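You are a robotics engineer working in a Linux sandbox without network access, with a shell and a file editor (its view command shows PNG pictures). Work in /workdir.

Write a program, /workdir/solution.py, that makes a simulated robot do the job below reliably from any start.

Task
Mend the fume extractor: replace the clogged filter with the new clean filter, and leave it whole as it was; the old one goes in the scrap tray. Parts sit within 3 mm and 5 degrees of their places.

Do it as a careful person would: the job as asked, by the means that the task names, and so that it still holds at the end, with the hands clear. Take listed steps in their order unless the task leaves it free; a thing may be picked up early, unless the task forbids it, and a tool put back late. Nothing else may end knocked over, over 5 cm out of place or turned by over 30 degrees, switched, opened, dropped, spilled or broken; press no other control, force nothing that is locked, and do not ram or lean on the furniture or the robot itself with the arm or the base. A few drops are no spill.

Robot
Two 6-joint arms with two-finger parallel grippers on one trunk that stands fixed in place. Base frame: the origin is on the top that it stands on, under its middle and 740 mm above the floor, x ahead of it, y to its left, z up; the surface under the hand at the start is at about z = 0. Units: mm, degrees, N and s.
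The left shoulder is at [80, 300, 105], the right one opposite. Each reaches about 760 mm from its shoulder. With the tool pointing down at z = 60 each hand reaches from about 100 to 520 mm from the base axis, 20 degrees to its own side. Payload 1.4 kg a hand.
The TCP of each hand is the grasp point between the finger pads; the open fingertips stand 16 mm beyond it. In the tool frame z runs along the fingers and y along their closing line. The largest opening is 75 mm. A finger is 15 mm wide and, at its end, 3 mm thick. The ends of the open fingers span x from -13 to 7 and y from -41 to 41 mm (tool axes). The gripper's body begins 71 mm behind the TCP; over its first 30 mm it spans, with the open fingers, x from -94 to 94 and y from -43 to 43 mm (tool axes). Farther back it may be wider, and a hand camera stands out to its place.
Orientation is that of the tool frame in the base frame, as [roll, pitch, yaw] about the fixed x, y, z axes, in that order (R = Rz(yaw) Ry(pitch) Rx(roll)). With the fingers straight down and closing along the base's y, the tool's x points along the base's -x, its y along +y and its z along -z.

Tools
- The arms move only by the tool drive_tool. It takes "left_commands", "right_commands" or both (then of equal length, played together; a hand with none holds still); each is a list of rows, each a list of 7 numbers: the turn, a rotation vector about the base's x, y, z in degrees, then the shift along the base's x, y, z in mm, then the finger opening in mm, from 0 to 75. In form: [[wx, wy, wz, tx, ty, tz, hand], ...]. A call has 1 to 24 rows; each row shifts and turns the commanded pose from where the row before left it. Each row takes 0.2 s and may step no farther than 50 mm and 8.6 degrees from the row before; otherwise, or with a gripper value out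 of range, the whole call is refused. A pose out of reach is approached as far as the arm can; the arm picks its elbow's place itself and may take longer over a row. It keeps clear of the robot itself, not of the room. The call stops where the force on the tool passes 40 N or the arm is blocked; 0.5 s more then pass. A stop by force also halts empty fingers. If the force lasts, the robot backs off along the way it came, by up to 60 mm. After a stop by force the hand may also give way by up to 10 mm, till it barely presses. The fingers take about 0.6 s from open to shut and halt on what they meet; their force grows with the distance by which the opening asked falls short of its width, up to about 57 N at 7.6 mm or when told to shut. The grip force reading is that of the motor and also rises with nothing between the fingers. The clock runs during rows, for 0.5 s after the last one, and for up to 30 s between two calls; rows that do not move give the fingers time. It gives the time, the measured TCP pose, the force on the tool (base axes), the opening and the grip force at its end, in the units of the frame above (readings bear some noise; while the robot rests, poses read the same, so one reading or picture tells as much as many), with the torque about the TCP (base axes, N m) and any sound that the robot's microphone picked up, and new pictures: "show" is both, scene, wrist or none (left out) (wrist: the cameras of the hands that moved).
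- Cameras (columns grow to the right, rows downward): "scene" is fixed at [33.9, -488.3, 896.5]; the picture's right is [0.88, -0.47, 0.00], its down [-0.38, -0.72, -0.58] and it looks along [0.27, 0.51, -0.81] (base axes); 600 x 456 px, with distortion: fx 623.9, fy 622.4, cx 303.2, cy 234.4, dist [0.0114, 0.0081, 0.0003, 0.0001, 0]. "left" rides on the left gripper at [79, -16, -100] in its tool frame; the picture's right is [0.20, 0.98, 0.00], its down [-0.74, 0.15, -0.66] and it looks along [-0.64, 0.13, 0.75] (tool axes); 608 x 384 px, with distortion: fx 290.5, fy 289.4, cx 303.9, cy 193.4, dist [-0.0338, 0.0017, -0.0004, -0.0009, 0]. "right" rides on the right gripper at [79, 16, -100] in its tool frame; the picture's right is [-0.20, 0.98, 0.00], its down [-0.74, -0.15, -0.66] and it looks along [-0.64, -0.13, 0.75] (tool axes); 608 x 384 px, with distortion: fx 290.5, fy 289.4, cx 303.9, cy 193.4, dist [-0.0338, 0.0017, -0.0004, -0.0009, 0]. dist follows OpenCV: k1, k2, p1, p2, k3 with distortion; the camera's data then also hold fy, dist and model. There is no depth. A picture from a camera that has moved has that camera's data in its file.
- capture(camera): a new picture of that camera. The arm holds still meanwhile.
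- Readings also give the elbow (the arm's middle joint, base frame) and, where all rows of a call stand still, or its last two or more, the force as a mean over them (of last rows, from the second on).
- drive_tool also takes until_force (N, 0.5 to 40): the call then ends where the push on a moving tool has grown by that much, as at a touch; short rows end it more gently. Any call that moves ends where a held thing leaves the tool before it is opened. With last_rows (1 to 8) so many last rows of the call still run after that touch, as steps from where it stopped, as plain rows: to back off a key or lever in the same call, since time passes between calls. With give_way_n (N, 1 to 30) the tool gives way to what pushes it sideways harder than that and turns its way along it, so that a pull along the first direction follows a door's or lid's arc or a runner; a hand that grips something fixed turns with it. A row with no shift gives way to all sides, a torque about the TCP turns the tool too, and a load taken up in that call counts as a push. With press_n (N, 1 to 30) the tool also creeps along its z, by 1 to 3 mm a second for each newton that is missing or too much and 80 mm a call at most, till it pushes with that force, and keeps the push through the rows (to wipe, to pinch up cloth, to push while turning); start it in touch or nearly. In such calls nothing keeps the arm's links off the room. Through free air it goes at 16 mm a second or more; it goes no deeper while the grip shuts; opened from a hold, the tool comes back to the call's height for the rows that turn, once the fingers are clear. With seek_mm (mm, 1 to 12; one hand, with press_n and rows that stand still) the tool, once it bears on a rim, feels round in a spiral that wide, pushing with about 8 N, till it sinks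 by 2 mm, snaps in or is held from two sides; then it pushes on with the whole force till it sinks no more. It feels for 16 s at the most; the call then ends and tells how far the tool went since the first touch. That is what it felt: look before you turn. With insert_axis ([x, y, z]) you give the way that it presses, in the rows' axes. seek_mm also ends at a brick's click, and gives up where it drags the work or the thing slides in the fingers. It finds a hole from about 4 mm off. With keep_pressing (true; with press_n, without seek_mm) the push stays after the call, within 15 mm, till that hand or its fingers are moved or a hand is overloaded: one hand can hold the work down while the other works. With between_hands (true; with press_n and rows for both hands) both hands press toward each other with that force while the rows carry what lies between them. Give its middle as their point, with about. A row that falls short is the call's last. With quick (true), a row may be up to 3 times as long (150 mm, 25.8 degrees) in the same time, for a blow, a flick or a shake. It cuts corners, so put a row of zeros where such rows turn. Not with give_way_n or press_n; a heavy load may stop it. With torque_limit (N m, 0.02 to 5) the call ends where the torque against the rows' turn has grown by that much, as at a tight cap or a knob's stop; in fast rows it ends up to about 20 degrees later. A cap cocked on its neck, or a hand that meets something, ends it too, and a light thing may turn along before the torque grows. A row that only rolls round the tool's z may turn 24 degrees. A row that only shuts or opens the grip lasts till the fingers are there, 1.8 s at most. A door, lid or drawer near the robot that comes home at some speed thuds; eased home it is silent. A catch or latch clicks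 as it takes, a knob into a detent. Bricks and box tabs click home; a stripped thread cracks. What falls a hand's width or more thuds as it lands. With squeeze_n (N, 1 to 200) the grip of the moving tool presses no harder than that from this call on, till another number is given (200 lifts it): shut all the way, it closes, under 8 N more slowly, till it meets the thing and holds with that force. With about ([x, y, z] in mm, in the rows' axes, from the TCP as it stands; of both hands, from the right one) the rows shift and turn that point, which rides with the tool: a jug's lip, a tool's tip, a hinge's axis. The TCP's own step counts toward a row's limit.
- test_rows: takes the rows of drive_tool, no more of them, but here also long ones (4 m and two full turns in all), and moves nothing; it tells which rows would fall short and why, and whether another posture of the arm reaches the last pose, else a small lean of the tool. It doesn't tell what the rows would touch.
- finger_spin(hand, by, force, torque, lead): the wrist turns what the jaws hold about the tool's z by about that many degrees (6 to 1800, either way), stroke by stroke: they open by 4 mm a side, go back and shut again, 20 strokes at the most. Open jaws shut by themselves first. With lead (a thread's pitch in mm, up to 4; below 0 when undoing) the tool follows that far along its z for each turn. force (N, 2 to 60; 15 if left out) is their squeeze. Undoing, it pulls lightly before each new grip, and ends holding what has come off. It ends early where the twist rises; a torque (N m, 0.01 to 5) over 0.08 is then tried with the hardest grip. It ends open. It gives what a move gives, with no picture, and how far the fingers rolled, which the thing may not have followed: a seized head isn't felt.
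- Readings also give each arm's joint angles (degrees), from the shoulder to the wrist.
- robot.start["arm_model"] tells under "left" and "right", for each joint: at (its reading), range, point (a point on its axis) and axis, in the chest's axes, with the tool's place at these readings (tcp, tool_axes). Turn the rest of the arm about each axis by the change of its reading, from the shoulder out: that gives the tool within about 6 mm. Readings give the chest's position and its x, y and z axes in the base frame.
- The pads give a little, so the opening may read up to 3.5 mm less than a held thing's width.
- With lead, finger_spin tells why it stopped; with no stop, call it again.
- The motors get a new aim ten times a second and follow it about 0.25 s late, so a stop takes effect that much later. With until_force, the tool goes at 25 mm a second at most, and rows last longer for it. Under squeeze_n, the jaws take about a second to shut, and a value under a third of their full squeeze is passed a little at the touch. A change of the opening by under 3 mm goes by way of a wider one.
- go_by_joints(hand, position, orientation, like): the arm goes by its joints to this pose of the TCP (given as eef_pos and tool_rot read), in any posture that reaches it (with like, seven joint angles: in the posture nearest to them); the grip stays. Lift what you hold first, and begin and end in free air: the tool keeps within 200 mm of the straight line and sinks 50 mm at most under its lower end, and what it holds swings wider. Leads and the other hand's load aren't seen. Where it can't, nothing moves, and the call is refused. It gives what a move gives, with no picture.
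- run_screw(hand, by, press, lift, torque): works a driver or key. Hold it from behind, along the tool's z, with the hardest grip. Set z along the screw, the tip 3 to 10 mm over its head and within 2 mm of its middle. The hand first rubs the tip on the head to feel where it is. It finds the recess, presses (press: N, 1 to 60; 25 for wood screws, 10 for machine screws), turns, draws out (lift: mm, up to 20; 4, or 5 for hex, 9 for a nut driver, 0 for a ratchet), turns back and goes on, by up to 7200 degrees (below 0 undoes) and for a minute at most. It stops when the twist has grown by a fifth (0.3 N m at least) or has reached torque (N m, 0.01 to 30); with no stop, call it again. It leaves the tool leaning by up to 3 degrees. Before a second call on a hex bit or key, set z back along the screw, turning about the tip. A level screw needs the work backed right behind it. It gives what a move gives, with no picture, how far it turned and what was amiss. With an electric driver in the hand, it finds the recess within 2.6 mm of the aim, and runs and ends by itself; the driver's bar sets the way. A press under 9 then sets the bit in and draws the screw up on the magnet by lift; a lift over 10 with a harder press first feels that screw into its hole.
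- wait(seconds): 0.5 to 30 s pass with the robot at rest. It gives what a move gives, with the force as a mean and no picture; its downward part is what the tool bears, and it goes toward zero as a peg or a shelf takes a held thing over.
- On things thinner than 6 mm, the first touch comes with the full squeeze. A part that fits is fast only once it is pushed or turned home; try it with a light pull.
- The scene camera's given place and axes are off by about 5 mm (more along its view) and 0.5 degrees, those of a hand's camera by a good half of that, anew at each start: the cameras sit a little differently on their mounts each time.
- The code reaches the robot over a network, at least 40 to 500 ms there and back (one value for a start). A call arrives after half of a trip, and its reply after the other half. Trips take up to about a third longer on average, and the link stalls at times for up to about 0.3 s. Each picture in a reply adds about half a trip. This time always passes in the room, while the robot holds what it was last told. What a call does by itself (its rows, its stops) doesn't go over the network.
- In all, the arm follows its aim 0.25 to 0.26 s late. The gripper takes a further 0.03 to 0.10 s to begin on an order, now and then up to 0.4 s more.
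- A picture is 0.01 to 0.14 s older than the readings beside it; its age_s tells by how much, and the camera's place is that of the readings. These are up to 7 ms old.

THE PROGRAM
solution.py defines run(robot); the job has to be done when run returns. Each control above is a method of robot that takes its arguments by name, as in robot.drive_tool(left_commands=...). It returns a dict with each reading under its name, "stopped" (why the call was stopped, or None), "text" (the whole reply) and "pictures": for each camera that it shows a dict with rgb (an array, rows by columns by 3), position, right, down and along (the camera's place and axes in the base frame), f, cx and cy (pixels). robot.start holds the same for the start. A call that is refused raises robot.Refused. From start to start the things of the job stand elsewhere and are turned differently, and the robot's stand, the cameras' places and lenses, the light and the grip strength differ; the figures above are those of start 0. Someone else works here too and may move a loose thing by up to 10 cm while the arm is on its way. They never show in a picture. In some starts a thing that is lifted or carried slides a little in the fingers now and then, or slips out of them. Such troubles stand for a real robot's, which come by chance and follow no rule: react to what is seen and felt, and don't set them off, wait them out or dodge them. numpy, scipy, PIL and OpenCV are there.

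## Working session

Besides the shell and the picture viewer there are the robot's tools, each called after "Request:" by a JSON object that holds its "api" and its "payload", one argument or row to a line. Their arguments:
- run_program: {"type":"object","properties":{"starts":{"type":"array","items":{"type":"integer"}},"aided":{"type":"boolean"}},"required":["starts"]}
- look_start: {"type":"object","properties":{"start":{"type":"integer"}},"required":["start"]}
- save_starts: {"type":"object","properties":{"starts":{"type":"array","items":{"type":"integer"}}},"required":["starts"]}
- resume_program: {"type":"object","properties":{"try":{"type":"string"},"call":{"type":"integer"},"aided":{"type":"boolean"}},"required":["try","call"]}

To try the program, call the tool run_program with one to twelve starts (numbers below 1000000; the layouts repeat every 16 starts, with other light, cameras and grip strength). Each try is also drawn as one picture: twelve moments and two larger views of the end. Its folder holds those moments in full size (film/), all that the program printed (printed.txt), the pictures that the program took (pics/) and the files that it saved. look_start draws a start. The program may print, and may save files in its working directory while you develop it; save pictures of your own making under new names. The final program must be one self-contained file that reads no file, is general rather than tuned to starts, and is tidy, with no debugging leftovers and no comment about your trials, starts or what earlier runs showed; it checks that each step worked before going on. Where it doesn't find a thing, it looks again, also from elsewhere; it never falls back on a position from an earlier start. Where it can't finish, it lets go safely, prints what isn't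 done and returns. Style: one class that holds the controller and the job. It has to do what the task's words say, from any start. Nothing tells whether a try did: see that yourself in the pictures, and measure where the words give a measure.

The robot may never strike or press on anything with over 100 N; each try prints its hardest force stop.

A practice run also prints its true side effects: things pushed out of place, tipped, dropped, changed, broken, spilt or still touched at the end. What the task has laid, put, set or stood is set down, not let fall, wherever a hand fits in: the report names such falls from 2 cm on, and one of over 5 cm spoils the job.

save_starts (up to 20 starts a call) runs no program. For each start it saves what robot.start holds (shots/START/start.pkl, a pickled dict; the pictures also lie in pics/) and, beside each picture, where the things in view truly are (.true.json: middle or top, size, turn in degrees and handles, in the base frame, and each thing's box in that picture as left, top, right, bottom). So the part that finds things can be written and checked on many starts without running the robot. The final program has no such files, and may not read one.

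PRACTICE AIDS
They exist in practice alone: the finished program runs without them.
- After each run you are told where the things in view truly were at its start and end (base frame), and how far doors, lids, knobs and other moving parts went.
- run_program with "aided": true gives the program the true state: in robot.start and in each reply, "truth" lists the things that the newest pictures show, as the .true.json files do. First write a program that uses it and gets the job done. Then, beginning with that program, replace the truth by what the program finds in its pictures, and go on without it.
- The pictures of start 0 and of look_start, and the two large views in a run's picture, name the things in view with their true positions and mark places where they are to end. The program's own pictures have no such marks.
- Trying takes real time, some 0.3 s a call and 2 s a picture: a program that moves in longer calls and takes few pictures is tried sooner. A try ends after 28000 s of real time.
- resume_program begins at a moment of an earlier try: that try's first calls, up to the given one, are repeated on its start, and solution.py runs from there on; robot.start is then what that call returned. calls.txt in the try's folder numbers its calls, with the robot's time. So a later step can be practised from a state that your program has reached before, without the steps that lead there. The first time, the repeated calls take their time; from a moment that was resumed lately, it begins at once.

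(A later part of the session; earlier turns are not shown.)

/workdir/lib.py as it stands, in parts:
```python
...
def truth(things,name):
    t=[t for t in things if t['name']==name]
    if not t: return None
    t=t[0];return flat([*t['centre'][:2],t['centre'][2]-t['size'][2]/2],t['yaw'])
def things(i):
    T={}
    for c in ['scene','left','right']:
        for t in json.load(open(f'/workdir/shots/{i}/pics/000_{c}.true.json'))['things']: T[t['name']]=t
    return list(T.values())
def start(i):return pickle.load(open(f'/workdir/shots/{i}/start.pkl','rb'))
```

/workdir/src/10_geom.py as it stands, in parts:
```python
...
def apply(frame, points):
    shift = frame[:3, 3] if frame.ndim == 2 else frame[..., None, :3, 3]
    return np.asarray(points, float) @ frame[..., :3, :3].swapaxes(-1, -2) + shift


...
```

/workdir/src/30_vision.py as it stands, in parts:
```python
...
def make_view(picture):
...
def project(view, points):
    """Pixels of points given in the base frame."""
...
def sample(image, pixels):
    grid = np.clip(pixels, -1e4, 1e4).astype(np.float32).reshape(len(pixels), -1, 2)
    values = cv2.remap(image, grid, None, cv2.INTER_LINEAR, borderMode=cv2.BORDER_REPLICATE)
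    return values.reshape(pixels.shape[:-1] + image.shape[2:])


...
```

```bash
cd /workdir; cat > t11.py <<'EOF'
from refine import *
# colour statistics of the things in the scene pictures
for i in range(16):
    s=start(i);T=things(i);v=make_view(s['pictures']['scene'])
    def col(P):
        u=project(v,np.array(P,float));c=sample(v.image,u);return np.median(c,0)
    g=np.array([(x,y,0) for x in range(110,470,10) for y in range(-400,400,10)])
    H=truth(T,'fume extractor');F=truth(T,'clean filter');Y=truth(T,'scrap tray');B=truth(T,'blue parts board')
    w=col(g);sq=lambda h,z:np.array([(x,y,z) for x in np.linspace(-h,h,9) for y in np.linspace(-h,h,9)])
    rg=lambda h,z:np.array([p for p in sq(h,z) if max(abs(p[0]),abs(p[1]))>h-1e-6])
    o=lambda c:'[%5.2f %5.2f %5.2f]'%tuple(c)
    print('%2d'%i,'wood',o(w),'rim',o(col(apply(H,rg(64,92)))-w),'gr',o(col(apply(H,rg(54,96)))-w),'cl',o(col(apply(F,sq(40,20)))-w),'tray',o(col(apply(Y,sq(50,4)))-w),'board',o(col(apply(B,rg(75,5)))-w))
EOF
python3 t11.py
```

```text
 0 wood [ 4.88 -0.17  0.20] rim [-0.04  0.26 -0.24] gr [-0.31  0.16 -0.20] cl [-0.11  0.12 -0.15] tray [-0.10 -0.55  0.22] board [-0.07  0.25 -0.53]
 1 wood [ 5.01 -0.17  0.25] rim [-0.31  0.37 -0.34] gr [-0.72  0.25 -0.29] cl [ 0.16  0.16 -0.21] tray [-0.29 -0.69  0.29] board [-0.23  0.20 -0.30]
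 2 wood [ 5.04 -0.19  0.25] rim [-0.51  0.16 -0.14] gr [-0.24  0.43 -0.36] cl [-0.40  0.15 -0.19] tray [-0.26 -0.63  0.25] board [-0.35  0.19 -0.25]
 3 wood [ 5.01 -0.19  0.26] rim [-0.25  0.16 -0.22] gr [-0.37  0.16 -0.22] cl [ 0.18  0.15 -0.20] tray [-0.32 -0.50  0.19] board [-0.14  0.31 -0.48]
 4 wood [ 5.02 -0.21  0.27] rim [-0.53  0.24 -0.28] gr [-0.59  0.30 -0.29] cl [ 0.09  0.15 -0.21] tray [-0.29 -0.72  0.32] board [-0.00  0.16 -0.23]
 5 wood [ 5.02 -0.19  0.24] rim [-0.72  0.41 -0.32] gr [-0.80  0.23 -0.26] cl [-0.31  0.14 -0.18] tray [-0.72  0.15 -0.20] board [-0.14  0.28 -0.53]
 6 wood [ 4.76 -0.07  0.08] rim [-0.36  0.08 -0.07] gr [-0.20  0.37 -0.23] cl [ 0.02  0.03 -0.02] tray [-0.18 -0.83  0.49] board [ 0.05  0.04 -0.03]
 7 wood [ 4.79 -0.21  0.31] rim [-0.41  0.56 -0.43] gr [-0.77  0.26 -0.30] cl [-0.01  0.15 -0.21] tray [-0.35 -0.72  0.31] board [-0.16  0.38 -0.61]
 8 wood [ 5.03 -0.14  0.19] rim [-0.24  0.60 -0.43] gr [-0.60  0.13 -0.19] cl [ 0.17  0.11 -0.15] tray [-0.14 -0.75  0.37] board [ 0.02  0.26 -0.55]
 9 wood [ 4.80 -0.17  0.21] rim [-0.46  0.40 -0.29] gr [-0.49  0.20 -0.23] cl [-0.27  0.13 -0.16] tray [-0.09 -0.04 -0.08] board [ 0.10  0.28 -0.55]
10 wood [ 5.00 -0.23  0.28] rim [-0.29  0.48 -0.41] gr [-0.67  0.18 -0.25] cl [-0.18  0.15 -0.20] tray [-0.33 -0.68  0.28] board [-0.20  0.17 -0.23]
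11 wood [ 5.14 -0.16  0.20] rim [-0.12  0.43 -0.36] gr [-0.45  0.17 -0.22] cl [-0.47  0.14 -0.17] tray [-0.36 -0.40  0.13] board [-0.22  0.22 -0.54]
12 wood [ 5.03 -0.04  0.04] rim [-0.29  0.27 -0.16] gr [-0.59  0.04 -0.05] cl [ 0.05  0.02 -0.01] tray [-0.26 -0.82  0.49] board [-0.15  0.11 -0.32]
13 wood [ 4.98 -0.18  0.25] rim [-0.25  0.48 -0.39] gr [-0.54  0.17 -0.23] cl [-0.29  0.14 -0.18] tray [-0.34 -0.63  0.26] board [-0.24  0.30 -0.55]
14 wood [ 4.80 -0.27  0.33] rim [-0.38  0.16 -0.23] gr [-0.50  0.16 -0.22] cl [ 0.11  0.16 -0.21] tray [-0.21 -0.69  0.28] board [-0.03  0.34 -0.59]
15 wood [ 4.91 -0.21  0.29] rim [-0.25  0.31 -0.30] gr [-0.70  0.18 -0.25] cl [-0.15  0.16 -0.22] tray [-0.26 -0.69  0.29] board [-0.31  0.25 -0.41]
```

```bash
cd /workdir && ls -la . src runs && cat src/00_head.py src/10_geom.py src/15_kin.py
```

```text
.:
total 116
drwxr-xr-x  8 agent agent 4096 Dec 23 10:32 .
drwxr-xr-x 22 root  root  4096 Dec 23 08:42 ..
-rw-r--r--  1 agent agent 1921 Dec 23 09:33 base_x.py
-rw-r--r--  1 agent agent 1321 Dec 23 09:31 kin.py
-rw-r--r--  1 agent agent 1223 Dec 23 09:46 lib.py
drwxr-xr-x  2 agent agent 4096 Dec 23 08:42 pics
-rw-r--r--  1 agent agent 2004 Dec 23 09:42 refine.py
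drwxr-xr-x  4 agent agent 4096 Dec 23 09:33 runs
drwxr-xr-x 18 agent agent 4096 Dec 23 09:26 shots
-rw-r--r--  1 agent agent 5762 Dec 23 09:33 solution.py
drwxr-xr-x  2 agent agent 4096 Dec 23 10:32 src
drwxr-xr-x  3 agent agent 4096 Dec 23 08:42 start0
-rw-r--r--  1 agent agent  597 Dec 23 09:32 t1.py
-rw-r--r--  1 agent agent 1540 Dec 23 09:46 t10.py
-rw-r--r--  1 agent agent  890 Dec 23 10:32 t11.py
-rw-r--r--  1 agent agent 1700 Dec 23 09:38 t2.py
-rw-r--r--  1 agent agent  726 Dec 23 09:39 t3.py
-rw-r--r--  1 agent agent  950 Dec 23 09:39 t4.py
-rw-r--r--  1 agent agent 1182 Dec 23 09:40 t5.py
-rw-r--r--  1 agent agent  242 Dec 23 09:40 t6.py
-rw-r--r--  1 agent agent 1316 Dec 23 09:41 t7.py
-rw-r--r--  1 agent agent 2179 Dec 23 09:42 t8.py
-rw-r--r--  1 agent agent 1623 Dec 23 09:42 t9.py
-rw-r--r--  1 agent agent  533 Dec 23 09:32 u.py
drwxr-xr-x  2 agent agent 4096 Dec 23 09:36 v
-rw-r--r--  1 agent agent 3741 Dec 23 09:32 vis0.py
-rw-r--r--  1 agent agent 2520 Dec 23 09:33 x2.py

runs:
total 16
drwxr-xr-x 4 agent agent 4096 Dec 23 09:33 .
drwxr-xr-x 8 agent agent 4096 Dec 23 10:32 ..
drwxr-xr-x 4 agent agent 4096 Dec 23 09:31 002_start0
drwxr-xr-x 4 agent agent 4096 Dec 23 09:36 003_start2

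src:
total 40
drwxr-xr-x 2 agent agent 4096 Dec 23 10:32 .
drwxr-xr-x 8 agent agent 4096 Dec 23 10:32 ..
-rw-r--r-- 1 agent agent  172 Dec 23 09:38 00_head.py
-rw-r--r-- 1 agent agent 1404 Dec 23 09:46 10_geom.py
-rw-r--r-- 1 agent agent 4000 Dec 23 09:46 15_kin.py
-rw-r--r-- 1 agent agent 5326 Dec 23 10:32 20_models.py
-rw-r--r-- 1 agent agent 8711 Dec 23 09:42 30_vision.py
from types import SimpleNamespace

import cv2
import numpy as np
from numpy.linalg import inv, norm
from scipy import ndimage
from scipy.spatial.transform import Rotation

# ---------------------------------------------------------------- geometry

UP = np.array([0.0, 0.0, 1.0])


def rot(vector):
    """Rotation matrix of a rotation vector in degrees."""
    return Rotation.from_rotvec(np.asarray(vector, float), degrees=True).as_matrix()


def rotvec(matrix):
    return Rotation.from_matrix(matrix[..., :3, :3]).as_rotvec(degrees=True)


def pose(position=(0, 0, 0), axes=np.eye(3)):
    """A 4x4 frame, or a stack of them."""
    frame = np.tile(np.eye(4), np.broadcast_shapes(np.shape(position)[:-1], np.shape(axes)[:-2]) + (1, 1))
    frame[..., :3, :3], frame[..., :3, 3] = axes, position
    return frame


def flat(position, yaw):
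    return pose(position, rot(np.multiply.outer(yaw, UP)))


def apply(frame, points):
    shift = frame[:3, 3] if frame.ndim == 2 else frame[..., None, :3, 3]
    return np.asarray(points, float) @ frame[..., :3, :3].swapaxes(-1, -2) + shift


def yaw_of(frame):
    return np.degrees(np.arctan2(frame[1, 0], frame[0, 0]))


def tilt_of(frame):
    return np.degrees(np.arccos(np.clip(frame[2, 2], -1, 1)))


def wrap(angle, period=360):
    return (angle + period / 2) % period - period / 2


def unit(vectors):
    return vectors / np.maximum(norm(vectors, axis=-1, keepdims=True), 1e-9)


def corners(half, z=0.0):
    a, b = np.broadcast_to(half, 2)
    return np.array([(-a, -b, z), (a, -b, z), (a, b, z), (-a, b, z)], float)

# ---------------------------------------------------------------- kinematics

JOINTS = [0, 1, 3, 4, 5, 6]
DOWN = np.diag([-1.0, 1.0, -1.0])
FINGERTIP = np.array([-1.8, 0.0, 16.0])
HAND_OUTLINE = np.array([(x, y, z) for x, width, z in ((-2, 20, 16), (-40, 45, -45), (-94, 45, -71), (0, 62, -60),
                                                       (50, 30, -90), (96, 35, -82)) for y in (-width, 0, width)])


def make_chain(start, hand):
    model = start["arm_model"][hand]
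    chest = pose(start["chest position"], Rotation.from_matrix(np.array(start["chest axes"]).T).as_matrix())
    tool = pose(model["tcp"], Rotation.from_matrix(np.array(model["tool_axes"]).T).as_matrix())
    limits = np.array(model["range"], float)[JOINTS]
    limits[2, 0] += 18  # keep the elbow from stretching out
    return SimpleNamespace(at=np.array(model["at"])[JOINTS], limits=limits, tool=chest @ tool,
                           point=apply(chest, model["point"])[JOINTS],
                           axis=unit(np.array(model["axis"])[JOINTS] @ chest[:3, :3].T))


def forward(chain, angles):
    """Tool frames for rows of joint angles, with each joint's axis and a point on it."""
    frames = np.tile(np.eye(4), (len(angles), 1, 1))
    axes, points = [], []
    for k in range(6):
        axes.append(frames[:, :3, :3] @ chain.axis[k])
        points.append(frames[:, :3, :3] @ chain.point[k] + frames[:, :3, 3])
        turn = rot(np.outer(angles[:, k] - chain.at[k], chain.axis[k]))
        frames = frames @ pose(chain.point[k] - turn @ chain.point[k], turn)
    return frames @ chain.tool, np.stack(axes, 1), np.stack(points, 1)


def bearing(chain, frames):
    """The tool's azimuth round the arm's base, and its heading counted from that azimuth."""
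    x, y = np.moveaxis(frames[..., :2, 3] - chain.point[0, :2], -1, 0)
    azimuth = np.degrees(np.arctan2(y, x))
    return azimuth, wrap(np.degrees(np.arctan2(-frames[..., 0, 1], frames[..., 1, 1])) - azimuth)


def inverse(chain, frames):
    """Joint angles for tool frames, and which of them were solved."""
    angles = np.tile(chain.at, (len(frames), 1))
    for k, turn in zip((0, 5), np.subtract(bearing(chain, frames), np.array(bearing(chain, chain.tool))[:, None])):
        angles[:, k] += turn * np.sign(chain.axis[k, 2])
    todo = np.arange(len(frames))
    for _ in range(14):
        now, axes, points = forward(chain, angles[todo])
        error = np.hstack([frames[todo, :3, 3] - now[:, :3, 3],
                           rotvec(frames[todo, :3, :3] @ now[:, :3, :3].swapaxes(1, 2))])
        jacobian = np.concatenate([np.radians(np.cross(axes, now[:, None, :3, 3] - points)), axes], 2)
        step = np.linalg.solve(jacobian @ jacobian.swapaxes(1, 2) + 1e-3 * np.eye(6), jacobian @ error[..., None])[..., 0]
        angles[todo] += step * np.minimum(1, 25 / (np.abs(step).max(1, keepdims=True) + 1e-9))
        todo = todo[norm(error, axis=1) > 0.05]
        if not len(todo):
            break
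    return angles, ~np.isin(np.arange(len(frames)), todo)


def joint_room(arm, frames):
    """Degrees left to the nearest joint stop at these true tool frames; negative if out of reach."""
    frames = np.asarray(frames)
    angles, solved = inverse(arm.chain, frames.reshape(-1, 4, 4))
    angles -= arm.offset
    room = np.minimum(angles - arm.chain.limits[:, 0], arm.chain.limits[:, 1] - angles).min(1)
    return np.where(solved, room, -90).reshape(frames.shape[:-2])


def with_offset(chain, frames, offset):
    """The tool frames that result when the joints stand off by `offset`."""
    frames = np.asarray(frames)
    return forward(chain, inverse(chain, frames.reshape(-1, 4, 4))[0] + offset)[0].reshape(frames.shape)


def grip_on(part, turn, pitch):
    """The tool's frame in the part's frame when the fingers hold the part's tab."""
    axes = rot(UP * turn) @ rot((0, -pitch, 0)) @ DOWN
    tip = UP * (part.deck + part.grip_gap + 7 * abs(np.sin(np.radians(pitch))))
    return pose(tip - axes @ FINGERTIP, axes)
```

```bash
cd /workdir && cat src/20_models.py src/30_vision.py
```

```text
# ---------------------------------------------------------------- shapes of the things
# A shape is a set of points on the edges of its faces. Each edge says in which colour
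# channels its own face stands out from what lies beyond it.

CONTRASTS = ("light", "teal", "warm", "dark", "unteal", "cold")
ANY = " ".join(CONTRASTS)


def edge(a, b, inward, normal, outline, crease="", step=6):
    """Points from a to b on a face; `crease` holds where the adjoining face is in view too."""
    a, b = np.asarray(a, float), np.asarray(b, float)
    length = norm(b - a)
    count = max(2, round(length / step))
    share = (np.arange(count)[:, None] + 0.5) / count
    flags = [name in names.split() for names in (outline, crease) for name in CONTRASTS]
    same = np.r_[(b - a) / length, inward, normal, flags]
    return np.hstack([a + share * (b - a), np.tile(same, (count, 1))])


def ring(half, z, outline, crease="", hole=False):
    """The four edges of a level face, or of a hole in it."""
    c = corners(half, z)
    return [edge(a, b, unit((a + b) * (1, 1, 0)) * (1 if hole else -1), UP, outline, crease)
            for a, b in zip(c, np.roll(c, -1, 0))]


def walls(half, low, high, outline, upright=True):
    """The lower and the upright edges of a block's four sides."""
    c = corners(half, low)
    edges = []
    for a, b in zip(c, np.roll(c, -1, 0)):
        normal, along, rise = unit((a + b) * (1, 1, 0)), unit(b - a), UP * (high - low)
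        edges.append(edge(a, b, UP, normal, outline))
        if upright:
            edges += [edge(a, a + rise, along, normal, outline), edge(b, b + rise, -along, normal, outline)]
    return edges


def strip(start, end, y, width, z, outline, crease):
    """The two long edges of a bar that runs along x."""
    return [edge((start, y + s * width / 2, z), (end, y + s * width / 2, z), (0, -s, 0), UP, outline, crease)
            for s in (-1, 1)]


def block(half, low, high):
    a, b = np.broadcast_to(half, 2)
    return [(-a, -b, low), (a, b, high)]


def hollow(outer, inner, low, high):
    return [[(-outer, -outer, low), (-inner, outer, high)], [(inner, -outer, low), (outer, outer, high)],
            [(-outer, -outer, low), (outer, -inner, high)], [(-outer, inner, low), (outer, outer, high)]]


def shape(name, edges, solids, half, deck, top, **more):
    """`deck` is the height of the broad upper face, `top` that of the highest point."""
    data = np.vstack(edges)
    return SimpleNamespace(
        name=name, point=data[:, 0:3], along=data[:, 3:6], inward=data[:, 6:9], normal=data[:, 9:12],
        outline=data[:, 12:18] > 0, crease=data[:, 18:24] > 0, solids=np.array(solids, float),
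        index=np.arange(len(data)),
        half=half, deck=deck, top=top, **more)


def filter_shape(name, outline):
    edges = ring(50, 20, outline, "light") + ring(46.1, 20, "light", "light", hole=True)
    edges += walls(50, 1.5, 20, ANY, upright=False) + ring((17.9, 5), 33.7, "light", "light")
    edges += strip(-46, -18, 0, 10, 20, "light", "light") + strip(18, 46, 0, 10, 20, "light", "light")
    return shape(name, edges, [block(50, 0, 20), block((17.9, 5), 20, 33.7)], 50, 20, 34,
                 tab=10, grip_gap=1.0, seat=50)


def grille_shape():
    edges = ring(60, 10, "dark unteal") + walls(60, 6.5, 10, "dark unteal", upright=False)
    edges += ring(47.4, 10, ANY, "light", hole=True) + strip(-47, 47, 0, 14, 10, ANY, "light")
    for y in (-36, -26, -16, 16, 26, 36):
        edges += strip(-47, 47, y, 3.8, 10, ANY, "light")
    solids = hollow(60, 47.4, 6.5, 10) + [block((47, 7), 6.5, 10), block((20, 6), 10, 28)]
    return shape("grille", edges, solids, 60, 10, 28, tab=12, grip_gap=2.5, seat=86)


def housing_shape():
    edges = ring(68, 92, "teal", "teal light") + walls(68, 2, 92, "teal dark")
    edges += ring(52.8, 92, "light", "light", hole=True) + ring(50.7, 90.3, "light teal", "light teal", hole=True)
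    return shape("housing", edges, hollow(68, 52.8, 0, 92) + hollow(68, 50.7, 0, 90.3) + [block(68, 0, 50)],
                 68, 92, 92, turn=90)


def finger_sections(opening, side):
    """Cross-sections of a finger from its tip up: outer, inner and far corner (tool frame)."""
    sections = np.array([[(5.2, 3, 16), (5.2, 0, 16), (-8.8, 0.4, 16)],
                         [(3.7, 8, -7.3), (3.7, 0, -7.3), (-29.8, 1.6, -7.3)],
                         [(4.6, 23.5, -47.3), (4.6, 0, -47.3), (-65.8, 3.7, -47.3)],
                         [(6, 25, -62), (6, 0, -62), (-66, 3.7, -62)]])
    return (sections + (0, opening / 2, 0)) * (1, side, 1)


def fingers_shape(opening):
    edges = []
    for side in (-1, 1):
        tip, knee, root, _ = finger_sections(opening, side)
        front, pad = (1, 0, 0), (0, -side, 0)
        for a, b, inward, normal in ((tip[0], knee[0], pad, front), (knee[0], root[0], pad, front),
                                     (tip[0], tip[1], -UP, front), (tip[1], tip[2], -UP, pad),
                                     (tip[2], knee[2], front, pad), (knee[2], root[2], front, pad)):
            edges.append(edge(a, b, inward, normal, "dark", step=2.5))
    return shape("fingers", edges, [block(1, -100, -99)], 0, 0, 0)


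HOUSING = housing_shape()
GRILLE = grille_shape()
CLEAN = filter_shape("clean filter", "light")
CLOGGED = filter_shape("clogged filter", "dark unteal warm")

# ---------------------------------------------------------------- pictures


def channels(rgb):
    """Lightness, tealness and warmth on a log scale, so that shade changes only the first."""
    r, g, b = np.moveaxis(np.log(rgb.astype(np.float32) + 15), -1, 0)
    return np.stack([(r + g + b) / 3, g - r - 1.3 * np.maximum(b - g - 0.15, 0), (r - b) / 2], -1)


def make_view(picture):
    axes = Rotation.from_matrix(np.array([picture["right"], picture["down"], picture["along"]]).T)
    rgb = np.asarray(picture["rgb"])
    return SimpleNamespace(
        frame=pose(picture["position"], axes.as_matrix()), rgb=rgb,
        focal=np.array([picture["f"], picture.get("fy", picture["f"])]),
        centre=np.array([picture["cx"], picture["cy"]]), dist=picture.get("dist", np.zeros(5)),
        image=channels(cv2.GaussianBlur(rgb.astype(np.float32), (0, 0), 0.6)),
        open=np.pad(np.ones(np.subtract(rgb.shape[:2], 6), np.uint8), 3))


def project(view, points):
    """Pixels of points given in the base frame."""
    local = (points - view.frame[:3, 3]) @ view.frame[:3, :3]
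    depth = np.maximum(local[..., 2], 1)
    x, y = local[..., 0] / depth, local[..., 1] / depth
    r = np.minimum(x * x + y * y, 3)
    k1, k2, p1, p2, k3 = view.dist
    gain = 1 + r * (k1 + r * (k2 + r * k3))
    bent = np.stack([x * gain + 2 * p1 * x * y + p2 * (r + 2 * x * x),
                     y * gain + 2 * p2 * x * y + p1 * (r + 2 * y * y)], -1)
    return bent * view.focal + view.centre


def sample(image, pixels):
    grid = np.clip(pixels, -1e4, 1e4).astype(np.float32).reshape(len(pixels), -1, 2)
    values = cv2.remap(image, grid, None, cv2.INTER_LINEAR, borderMode=cv2.BORDER_REPLICATE)
    return values.reshape(pixels.shape[:-1] + image.shape[2:])


def mask_hand(view, tool, opening):
    """Shut out the part of a hand camera's picture that shows the hand itself."""
    pieces = [[(6, y, z) for y in (-62, 62) for z in (-60, -95)]]
    for side in (-1, 1):
        sections = finger_sections(opening, side)
        pieces += [np.vstack(pair) for pair in zip(sections, sections[1:])]
    for piece in pieces:
        hull = cv2.convexHull(np.rint(project(view, apply(tool, piece))).astype(np.int32))
        cv2.fillConvexPoly(view.open, hull, 0)
        cv2.polylines(view.open, [hull], True, 0, 6)


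def hidden(points, eye, thing, frame):
    """Which points the thing at `frame` hides from the eye."""
    back = inv(frame)
    start = apply(back, points)[:, None]
    ray = apply(back, eye) - start
    ray[np.abs(ray) < 1e-6] = 1e-6
    a, b = (thing.solids[:, 0] + 0.2 - start) / ray, (thing.solids[:, 1] - 0.2 - start) / ray
    return (np.maximum(np.minimum(a, b).max(2), 0) < np.maximum(a, b).min(2)).any(1)


def edge_points(view, thing, frame, covers=()):
    """The thing's edge points in sight: pixels, directions, contrasts and their motion per pose change."""
    eye, axes = view.frame[:3, 3], frame[:3, :3].T
    points = apply(frame, thing.point)
    sight = unit(eye - points)
    inward = thing.inward @ axes
    contrast = np.where(((sight * inward).sum(1) < -0.12)[:, None], thing.crease, thing.outline)
    keep = ((sight * (thing.normal @ axes)).sum(1) > 0.12) & contrast.any(1)
    keep &= sample(view.open, project(view, points)) > 0
    for other, place in [(thing, frame), *covers]:
        keep[keep] = ~hidden(points[keep], eye, other, place)
    points, inward = points[keep], inward[keep]
    pixel = project(view, points)
    along = unit(project(view, points + thing.along[keep] @ axes) - pixel)
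    across = along[:, ::-1] * (1, -1)
    across *= np.sign(((project(view, points + inward) - pixel) * across).sum(1))[:, None]
    shift = np.stack([((project(view, points + e) - pixel) * across).sum(1) for e in np.eye(3)], 1)
    turn = np.radians(np.cross(points - apply(frame, UP * thing.deck), shift))
    return SimpleNamespace(pixel=pixel, along=along, across=across, contrast=contrast[keep],
                           motion=np.hstack([shift, turn]), index=thing.index[keep])


def responses(view, edges, reach):
    """Edge strength from 0 to 1 in half-pixel steps across each edge point, and the raw slope."""
    steps = np.arange(-2 * reach - 1, 2 * reach + 2) / 2
    line = edges.pixel[:, None] + steps[:, None] * edges.across[:, None]
    profile = sum(sample(view.image, line + k * edges.along[:, None]) for k in (-2, -1, 0, 1, 2)) / 5
    slope = profile[:, 2:] - profile[:, :-2]
    slope = (np.concatenate([slope, -slope], 2).clip(0) * edges.contrast[:, None]).max(2)
    slope *= sample(view.open, line[:, 1:-1]) > 0
    peak = slope >= ndimage.maximum_filter1d(slope, 3, axis=1)
    return peak * slope ** 2 / (slope ** 2 + 0.035 ** 2), slope


def nudged(thing, frame, change):
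    """The frame after a shift and a turn about the middle of the thing's deck."""
    pivot = apply(frame, UP * thing.deck)
    return pose(pivot + change[:3], rot(change[3:])) @ pose(-pivot) @ frame


def change_between(thing, start, end):
    deck = UP * thing.deck
    return np.r_[apply(end, deck) - apply(start, deck), rotvec(end @ inv(start))]


def spread_out(strength, width):
    """Let each edge also count, more weakly, up to `width` pixels away."""
    offsets = np.arange(-2 * width, 2 * width + 1) / (2 * width + 1)
    return ndimage.grey_dilation(strength, structure=-offsets[None] ** 2, mode="constant")


def rough_fits(view, thing, guess, spread, covers, count=5):
    """The most promising poses from a random search that narrows down round the guess."""
    edges = edge_points(view, thing, guess, covers)
    if len(edges.pixel) < 12:
        return []
    reach = int(np.clip(2.5 * np.median(norm(edges.motion * spread, axis=1)), 4, 70))
    strength = responses(view, edges, reach)[0]
    random = np.random.default_rng(0)
    per_pixel = np.minimum(1 / np.sqrt((edges.motion ** 2).mean(0) + 1e-6), spread / 2)
    rows = np.arange(len(strength))
    trials = random.normal(size=(5000, 6)) * spread
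    for width in (max(reach // 8, 3), 3, 2):
        cells = np.rint(2 * (trials @ edges.motion.T + reach)).astype(int).clip(0, 4 * reach)
        scores = spread_out(strength, width)[rows, cells].mean(1) - 0.004 * ((trials / spread) ** 2).sum(1)
        ranked, leaders = trials[np.argsort(-scores)[:600]], []
        while len(ranked) and len(leaders) < 20:
            leaders.append(ranked[0])
            ranked = ranked[np.sqrt((((ranked - ranked[0]) @ edges.motion.T) ** 2).mean(1)) > width * 0.7]
        trials = np.repeat(leaders, 150, 0)
        trials += random.normal(size=trials.shape) * per_pixel * width * 0.4 * random.random((len(trials), 1)) ** 0.3
    return [nudged(thing, guess, change) for change in leaders[:count]]


def polish(view, thing, frame, guess, spread, covers):
    """Least squares on the nearest edges; returns the pose with its support and uncertainty."""
    for reach in (4, 3, 2, 2):
        edges = edge_points(view, thing, frame, covers)
        if len(edges.pixel) < 12:
            return None
        strength, slope = responses(view, edges, reach)
        steps = np.arange(-2 * reach, 2 * reach + 1) / 2
        rows = np.arange(len(slope))
        best = (strength * np.exp(-(steps / reach) ** 2))[:, 1:-1].argmax(1) + 1
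        a, b, c = (slope[rows, best + k] for k in (-1, 0, 1))
        offset = steps[best] + (0.25 * (a - c) / np.minimum(a - 2 * b + c, -1e-6)).clip(-0.3, 0.3)
        prior, drift = np.diag(1 / spread ** 2), change_between(thing, guess, frame)
        change = np.zeros(6)
        for _ in range(5):
            support = strength[rows, best] / (1 + ((offset - edges.motion @ change) / (0.5 * reach)) ** 2) ** 2
            weighted = edges.motion.T * support * 0.5
            information = weighted @ edges.motion + prior
            change = np.linalg.solve(information, weighted @ offset - prior @ drift)
        frame = nudged(thing, frame, change)
    excess = ((change_between(thing, guess, frame) / spread) ** 2).sum()
    return SimpleNamespace(frame=frame, support=support.mean(), points=len(rows),
                           score=support.sum() / (len(rows) + 10) - 0.004 * excess,
                           error=np.sqrt(np.diag(inv(information))), edges=edges,
                           residual=offset - edges.motion @ change, each=support)


def fit(view, thing, guess, spread, covers=()):
    """The best pose near the guess; `spread` is its doubt in mm along and degrees about x, y, z."""
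    spread = np.asarray(spread, float)
    fits = [polish(view, thing, start, guess, spread, covers)
            for start in [guess, *rough_fits(view, thing, guess, spread, covers)]]
    return max(filter(None, fits), key=lambda found: found.score, default=None)
```

```bash
cd /workdir && cat lib.py refine.py u.py base_x.py x2.py
```

```text
import glob,pickle,json,time
for f in sorted(glob.glob('/workdir/src/*.py')): exec(compile(open(f).read(),f,'exec'))
from u import sheet
np.set_printoptions(suppress=True,precision=1,linewidth=170)
def draw(v,fits,k=1.5,gamma=.8):
    im=cv2.resize((255*(v.rgb[...,::-1]/255.)**gamma).astype(np.uint8),None,fx=k,fy=k,interpolation=cv2.INTER_CUBIC)
    m=cv2.resize(v.open,None,fx=k,fy=k,interpolation=cv2.INTER_NEAREST)==0
    im[m]=im[m]*.7+np.array([70,0,0])
    for f in fits:
        if f is None: continue
        for u,s in zip(f.edges.pixel,f.each):cv2.circle(im,tuple(((u+.5)*k-.5).round().astype(int)),1,(0,255,0) if s>.4 else (0,0,255),-1)
    return im
NAMES={'fume extractor':'HOUSING','intake grille':'GRILLE','clean filter':'CLEAN','clogged filter':'CLOGGED'}
def truth(things,name):
    t=[t for t in things if t['name']==name]
    if not t: return None
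    t=t[0];return flat([*t['centre'][:2],t['centre'][2]-t['size'][2]/2],t['yaw'])
def things(i):
    T={}
    for c in ['scene','left','right']:
        for t in json.load(open(f'/workdir/shots/{i}/pics/000_{c}.true.json'))['things']: T[t['name']]=t
    return list(T.values())
def start(i):return pickle.load(open(f'/workdir/shots/{i}/start.pkl','rb'))
from lib import *
def refine(make,p,data,iters=6,sig=2.,wide=2,dp_prior=None):
    """data: list of [view, frame, spread, covers, extra]"""
    keys=list(p);x0=np.array([p[k] for k in keys],float);x=x0.copy();frames=[None]*len(data)
    for it in range(iters):
        H=np.eye(len(x))/sig**2;g=(x0-x)/sig**2;sup=[];F=[]
        for j,(v,guess,spread,cov,extra) in enumerate(data):
            spread=np.array(spread,float)
            th=make(dict(zip(keys,x)),extra)
            f=fit(v,th,guess,spread,cov) if it<wide or frames[j] is None else polish(v,th,frames[j],guess,spread,cov)
            F.append(f)
            if f is None: continue
            frames[j]=f.frame;sup.append(f.support);e=f.edges;u0=project(v,apply(f.frame,th.point[e.index]));J=[]
            for k in range(len(x)):
                for d in (1e-3,-1e-3):
                    y=x.copy();y[k]+=d;t2=make(dict(zip(keys,y)),extra)
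                    if len(t2.point)==len(th.point):break
                J.append(((project(v,apply(f.frame,t2.point[e.index]))-u0)*e.across).sum(1)/d)
            J=np.array(J).T;W=np.sqrt(f.each)*(np.abs(f.residual)<1.8)*.5;M=e.motion;Pm=np.diag(1/spread**2)
            A=(M.T*W)@M+Pm;B=(M.T*W)@J;b=(M.T*W)@f.residual-Pm@change_between(th,guess,f.frame)
            H+=(J.T*W)@J-B.T@inv(A)@B;g+=(J.T*W)@f.residual-B.T@inv(A)@b
        x+=np.linalg.solve(H,g)
        print(it,'sup %.3f min %.2f'%(np.mean(sup),min(sup)),{k:round(float(a),2) for k,a in zip(keys,x)})
    print('sd',dict(zip(keys,np.sqrt(np.diag(inv(H))).round(2).tolist())))
    return dict(zip(keys,x)),F
def tool(r,h='left'):return pose(r[h+'_eef_pos'],Rotation.from_euler('xyz',r[h+'_tool_rot'],degrees=True).as_matrix())
def mount(start,h):
    v=make_view(start['pictures'][h]);T=tool(start,h)
    f=fit(v,fingers_shape(start[h+'_opening']),T,[3]*3+[.3]*3)
    return inv(v.frame)@T@inv(f.frame)@v.frame
def hview(r,h,M):
    v=make_view(r['pictures'][h]);v.frame=v.frame@M;mask_hand(v,tool(r,h),r[h+'_opening']);return v
import cv2,numpy as np
def sheet(ims,name,cols=2,scale=1.0):
    ims=[cv2.imread(i) if isinstance(i,str) else i for i in ims]
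    H=max(i.shape[0] for i in ims);W=max(i.shape[1] for i in ims)
    rows=(len(ims)+cols-1)//cols
    S=np.zeros((rows*H,cols*W,3),np.uint8)
    for k,i in enumerate(ims):
        S[k//cols*H:k//cols*H+i.shape[0],k%cols*W:k%cols*W+i.shape[1]]=i
    if scale!=1:S=cv2.resize(S,None,fx=scale,fy=scale,interpolation=cv2.INTER_AREA if scale<1 else cv2.INTER_CUBIC)
    cv2.imwrite('/workdir/v/'+name+'.png',S)
LOG=[]
class A:
    def __init__(s,robot,h):
        s.r=robot;s.h=h;s.last=robot.start;s.p,s.R=s.read();s.g=75;s.K=Kin(robot.start,h)
    def read(s):
        return np.array(s.last[s.h+'_eef_pos']),Rot.from_euler('xyz',s.last[s.h+'_tool_rot'],degrees=True).as_matrix()
    def lean(s,p,R):
        d=p-s.K.pt[0];ax=np.array([d[1],-d[0],0]);ax/=np.linalg.norm(ax)
        for a in np.arange(0,50,.5):
            Q=Rot.from_rotvec(ax*a,degrees=True).as_matrix()@R
            q=s.K.ik(p,Q)
            if q is not None and q[3]<87 and q[2]>15:return Q
        raise Exception('no reach')
    def go(s,tag,p=None,R=None,g=None,step=30,show='wrist',still=2,**kw):
        p=s.p if p is None else np.array(p,float);R=s.R if R is None else R;g=s.g if g is None else g
        w=Rot.from_matrix(R@s.R.T).as_rotvec(degrees=True);d=p-s.p
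        n=int(max(1,np.ceil(np.linalg.norm(w)/6.5),np.ceil(np.linalg.norm(d)/step)))
        rows=[];P=s.R
        for k in range(1,n+1):
            Q=s.lean(s.p+d*k/n,Rot.from_rotvec(w*k/n,degrees=True).as_matrix()@s.R)
            u=Rot.from_matrix(Q@P.T).as_rotvec(degrees=True);m=int(np.linalg.norm(u)/8.5)+1
            rows+=[list(u/m)+list(d/n/m)+[g]]*m;P=Q
        rows+=[[0]*6+[g]]*still
        while rows:
            k2=dict(kw)
            if show and len(rows)<=24: k2['show']=show
            s.last=s.r.drive_tool(**{s.h+'_commands':[[float(v) for v in r] for r in rows[:24]]},**k2);rows=rows[24:]
            if s.last['stopped']:break
        s.p,s.R,s.g=p,P,g
        q,Q=s.read()
        print(tag,'t',s.last['time_s'],'cmd',p.round(1),'err',(q-p).round(1),Rot.from_matrix(Q@P.T).as_rotvec(degrees=True).round(1),'F',s.last[s.h+'_wrist_force'],s.last[s.h+'_opening'],s.last[s.h+'_grasp_force'],s.last['stopped'],[x for x in s.last['text'].split('\n') if 'reach' in x or 'sound' in x])
        LOG.append((tag,s.h,p,P,s.last))
        if s.last['stopped']: s.p,s.R=q,Q
def run(robot):
    T={t['name']:t for t in robot.start['truth']}
    e=T['fume extractor'];c=np.array(e['centre'][:2]);yaw=e['yaw']
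    f=T['clean filter'];fc=np.array(f['centre']);fy=(f['yaw']+100)%180-100
    L=A(robot,'left');D=down(yaw)
    try:
        L.go('up',[380,297,190],down(0))
        L.go('look',[*c,220],D,show='both')
        L.go('h150',[*c,150],D,g=40)
        for d in ([1,0,0],[1,0,0],[1,0,0],[2,0,0],[-1,0,0],[-1,0,0],[-1,0,0],[-2,0,0],[0,2,0],[0,2,0],[0,-2,0],[0,-2,0],[0,0,-3],[0,0,-3],[0,0,3],[0,0,3]):
            L.go('d%s'%d,L.p+d)
        for w in ([0,0,2],[0,0,2],[0,0,-2],[0,0,-2]):
            L.go('w%s'%w,R=Rot.from_rotvec(w,degrees=True).as_matrix()@L.R)
        L.go('gdown',[*c,117],D,step=10)
        L.go('gshut',g=0,still=4)
        L.go('glift',[*c,130],D,step=5)
        L.go('glift2',[*c,155],D,step=10)
        s1=np.array([430,130]);D1=down(-30)
        L.go('gcarry',[*s1,150],D1,show='both')
        L.go('glow',[*s1,45],D1)
        L.go('gset',[*s1,15],D1,step=4,until_force=6)
        L.go('gzero')
        L.go('gopen',g=40,still=3)
        L.go('gup',[*s1,70],D1)
        L.go('gup2',[*s1,150],D1)
        L.go('olook',[*c,200],D)
        L.go('oh140',[*c,140],D)
        L.go('oh110',[*c,110],D,step=10)
        L.go('odown',[*c,87],D,step=10)
        L.go('oshut',g=0,still=4)
        L.go('olift',[*c,110],D,step=5)
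        L.go('olift2',[*c,135],D,step=5)
        L.go('olift3',[*c,155],D,step=10)
        s2=np.array([330,-20]);D2=down(-50)
        s2=np.array([170,150])
        L.go('ocarry',[*s2,150],D2,show='both')
        L.go('olow',[*s2,50],D2)
        L.go('oset',[*s2,20],D2,step=4,until_force=6)
        L.go('ozero')
        L.go('oopen',g=40,still=3)
        L.go('oup',[*s2,80],D2)
        L.go('oup2',[*s2,150],D2)
        L.go('elook',[*c,200],D)
        L.go('eh140',[*c,140],D)
        L.go('eh100',[*c,100],D)
        L.go('eh150',[*c,150],D)
        F=down(fy)
        L.go('flook',[*fc[:2],150],F)
        L.go('fh',[*fc[:2],75],F)
        L.go('fdown',[*fc[:2],fc[2]+20],F,step=10)
        L.go('fshut',g=0,still=4)
        L.go('flift',[*fc[:2],150],F)
        L.go('fcarry',[*c,155],D,show='both')
        L.go('f140',[*c,140],D,step=5)
        L.go('f132',[*c,132],D,step=4)
        L.go('f120',[*c,120],D,step=4,until_force=8)
        L.go('f75',[*c,75],D,step=4,until_force=8)
        L.go('fzero')
        L.go('fopen',g=40,still=3)
        L.go('fup',[*c,150],D,show='both')
    finally:
        pickle.dump(LOG,open('log.pkl','wb'))
```

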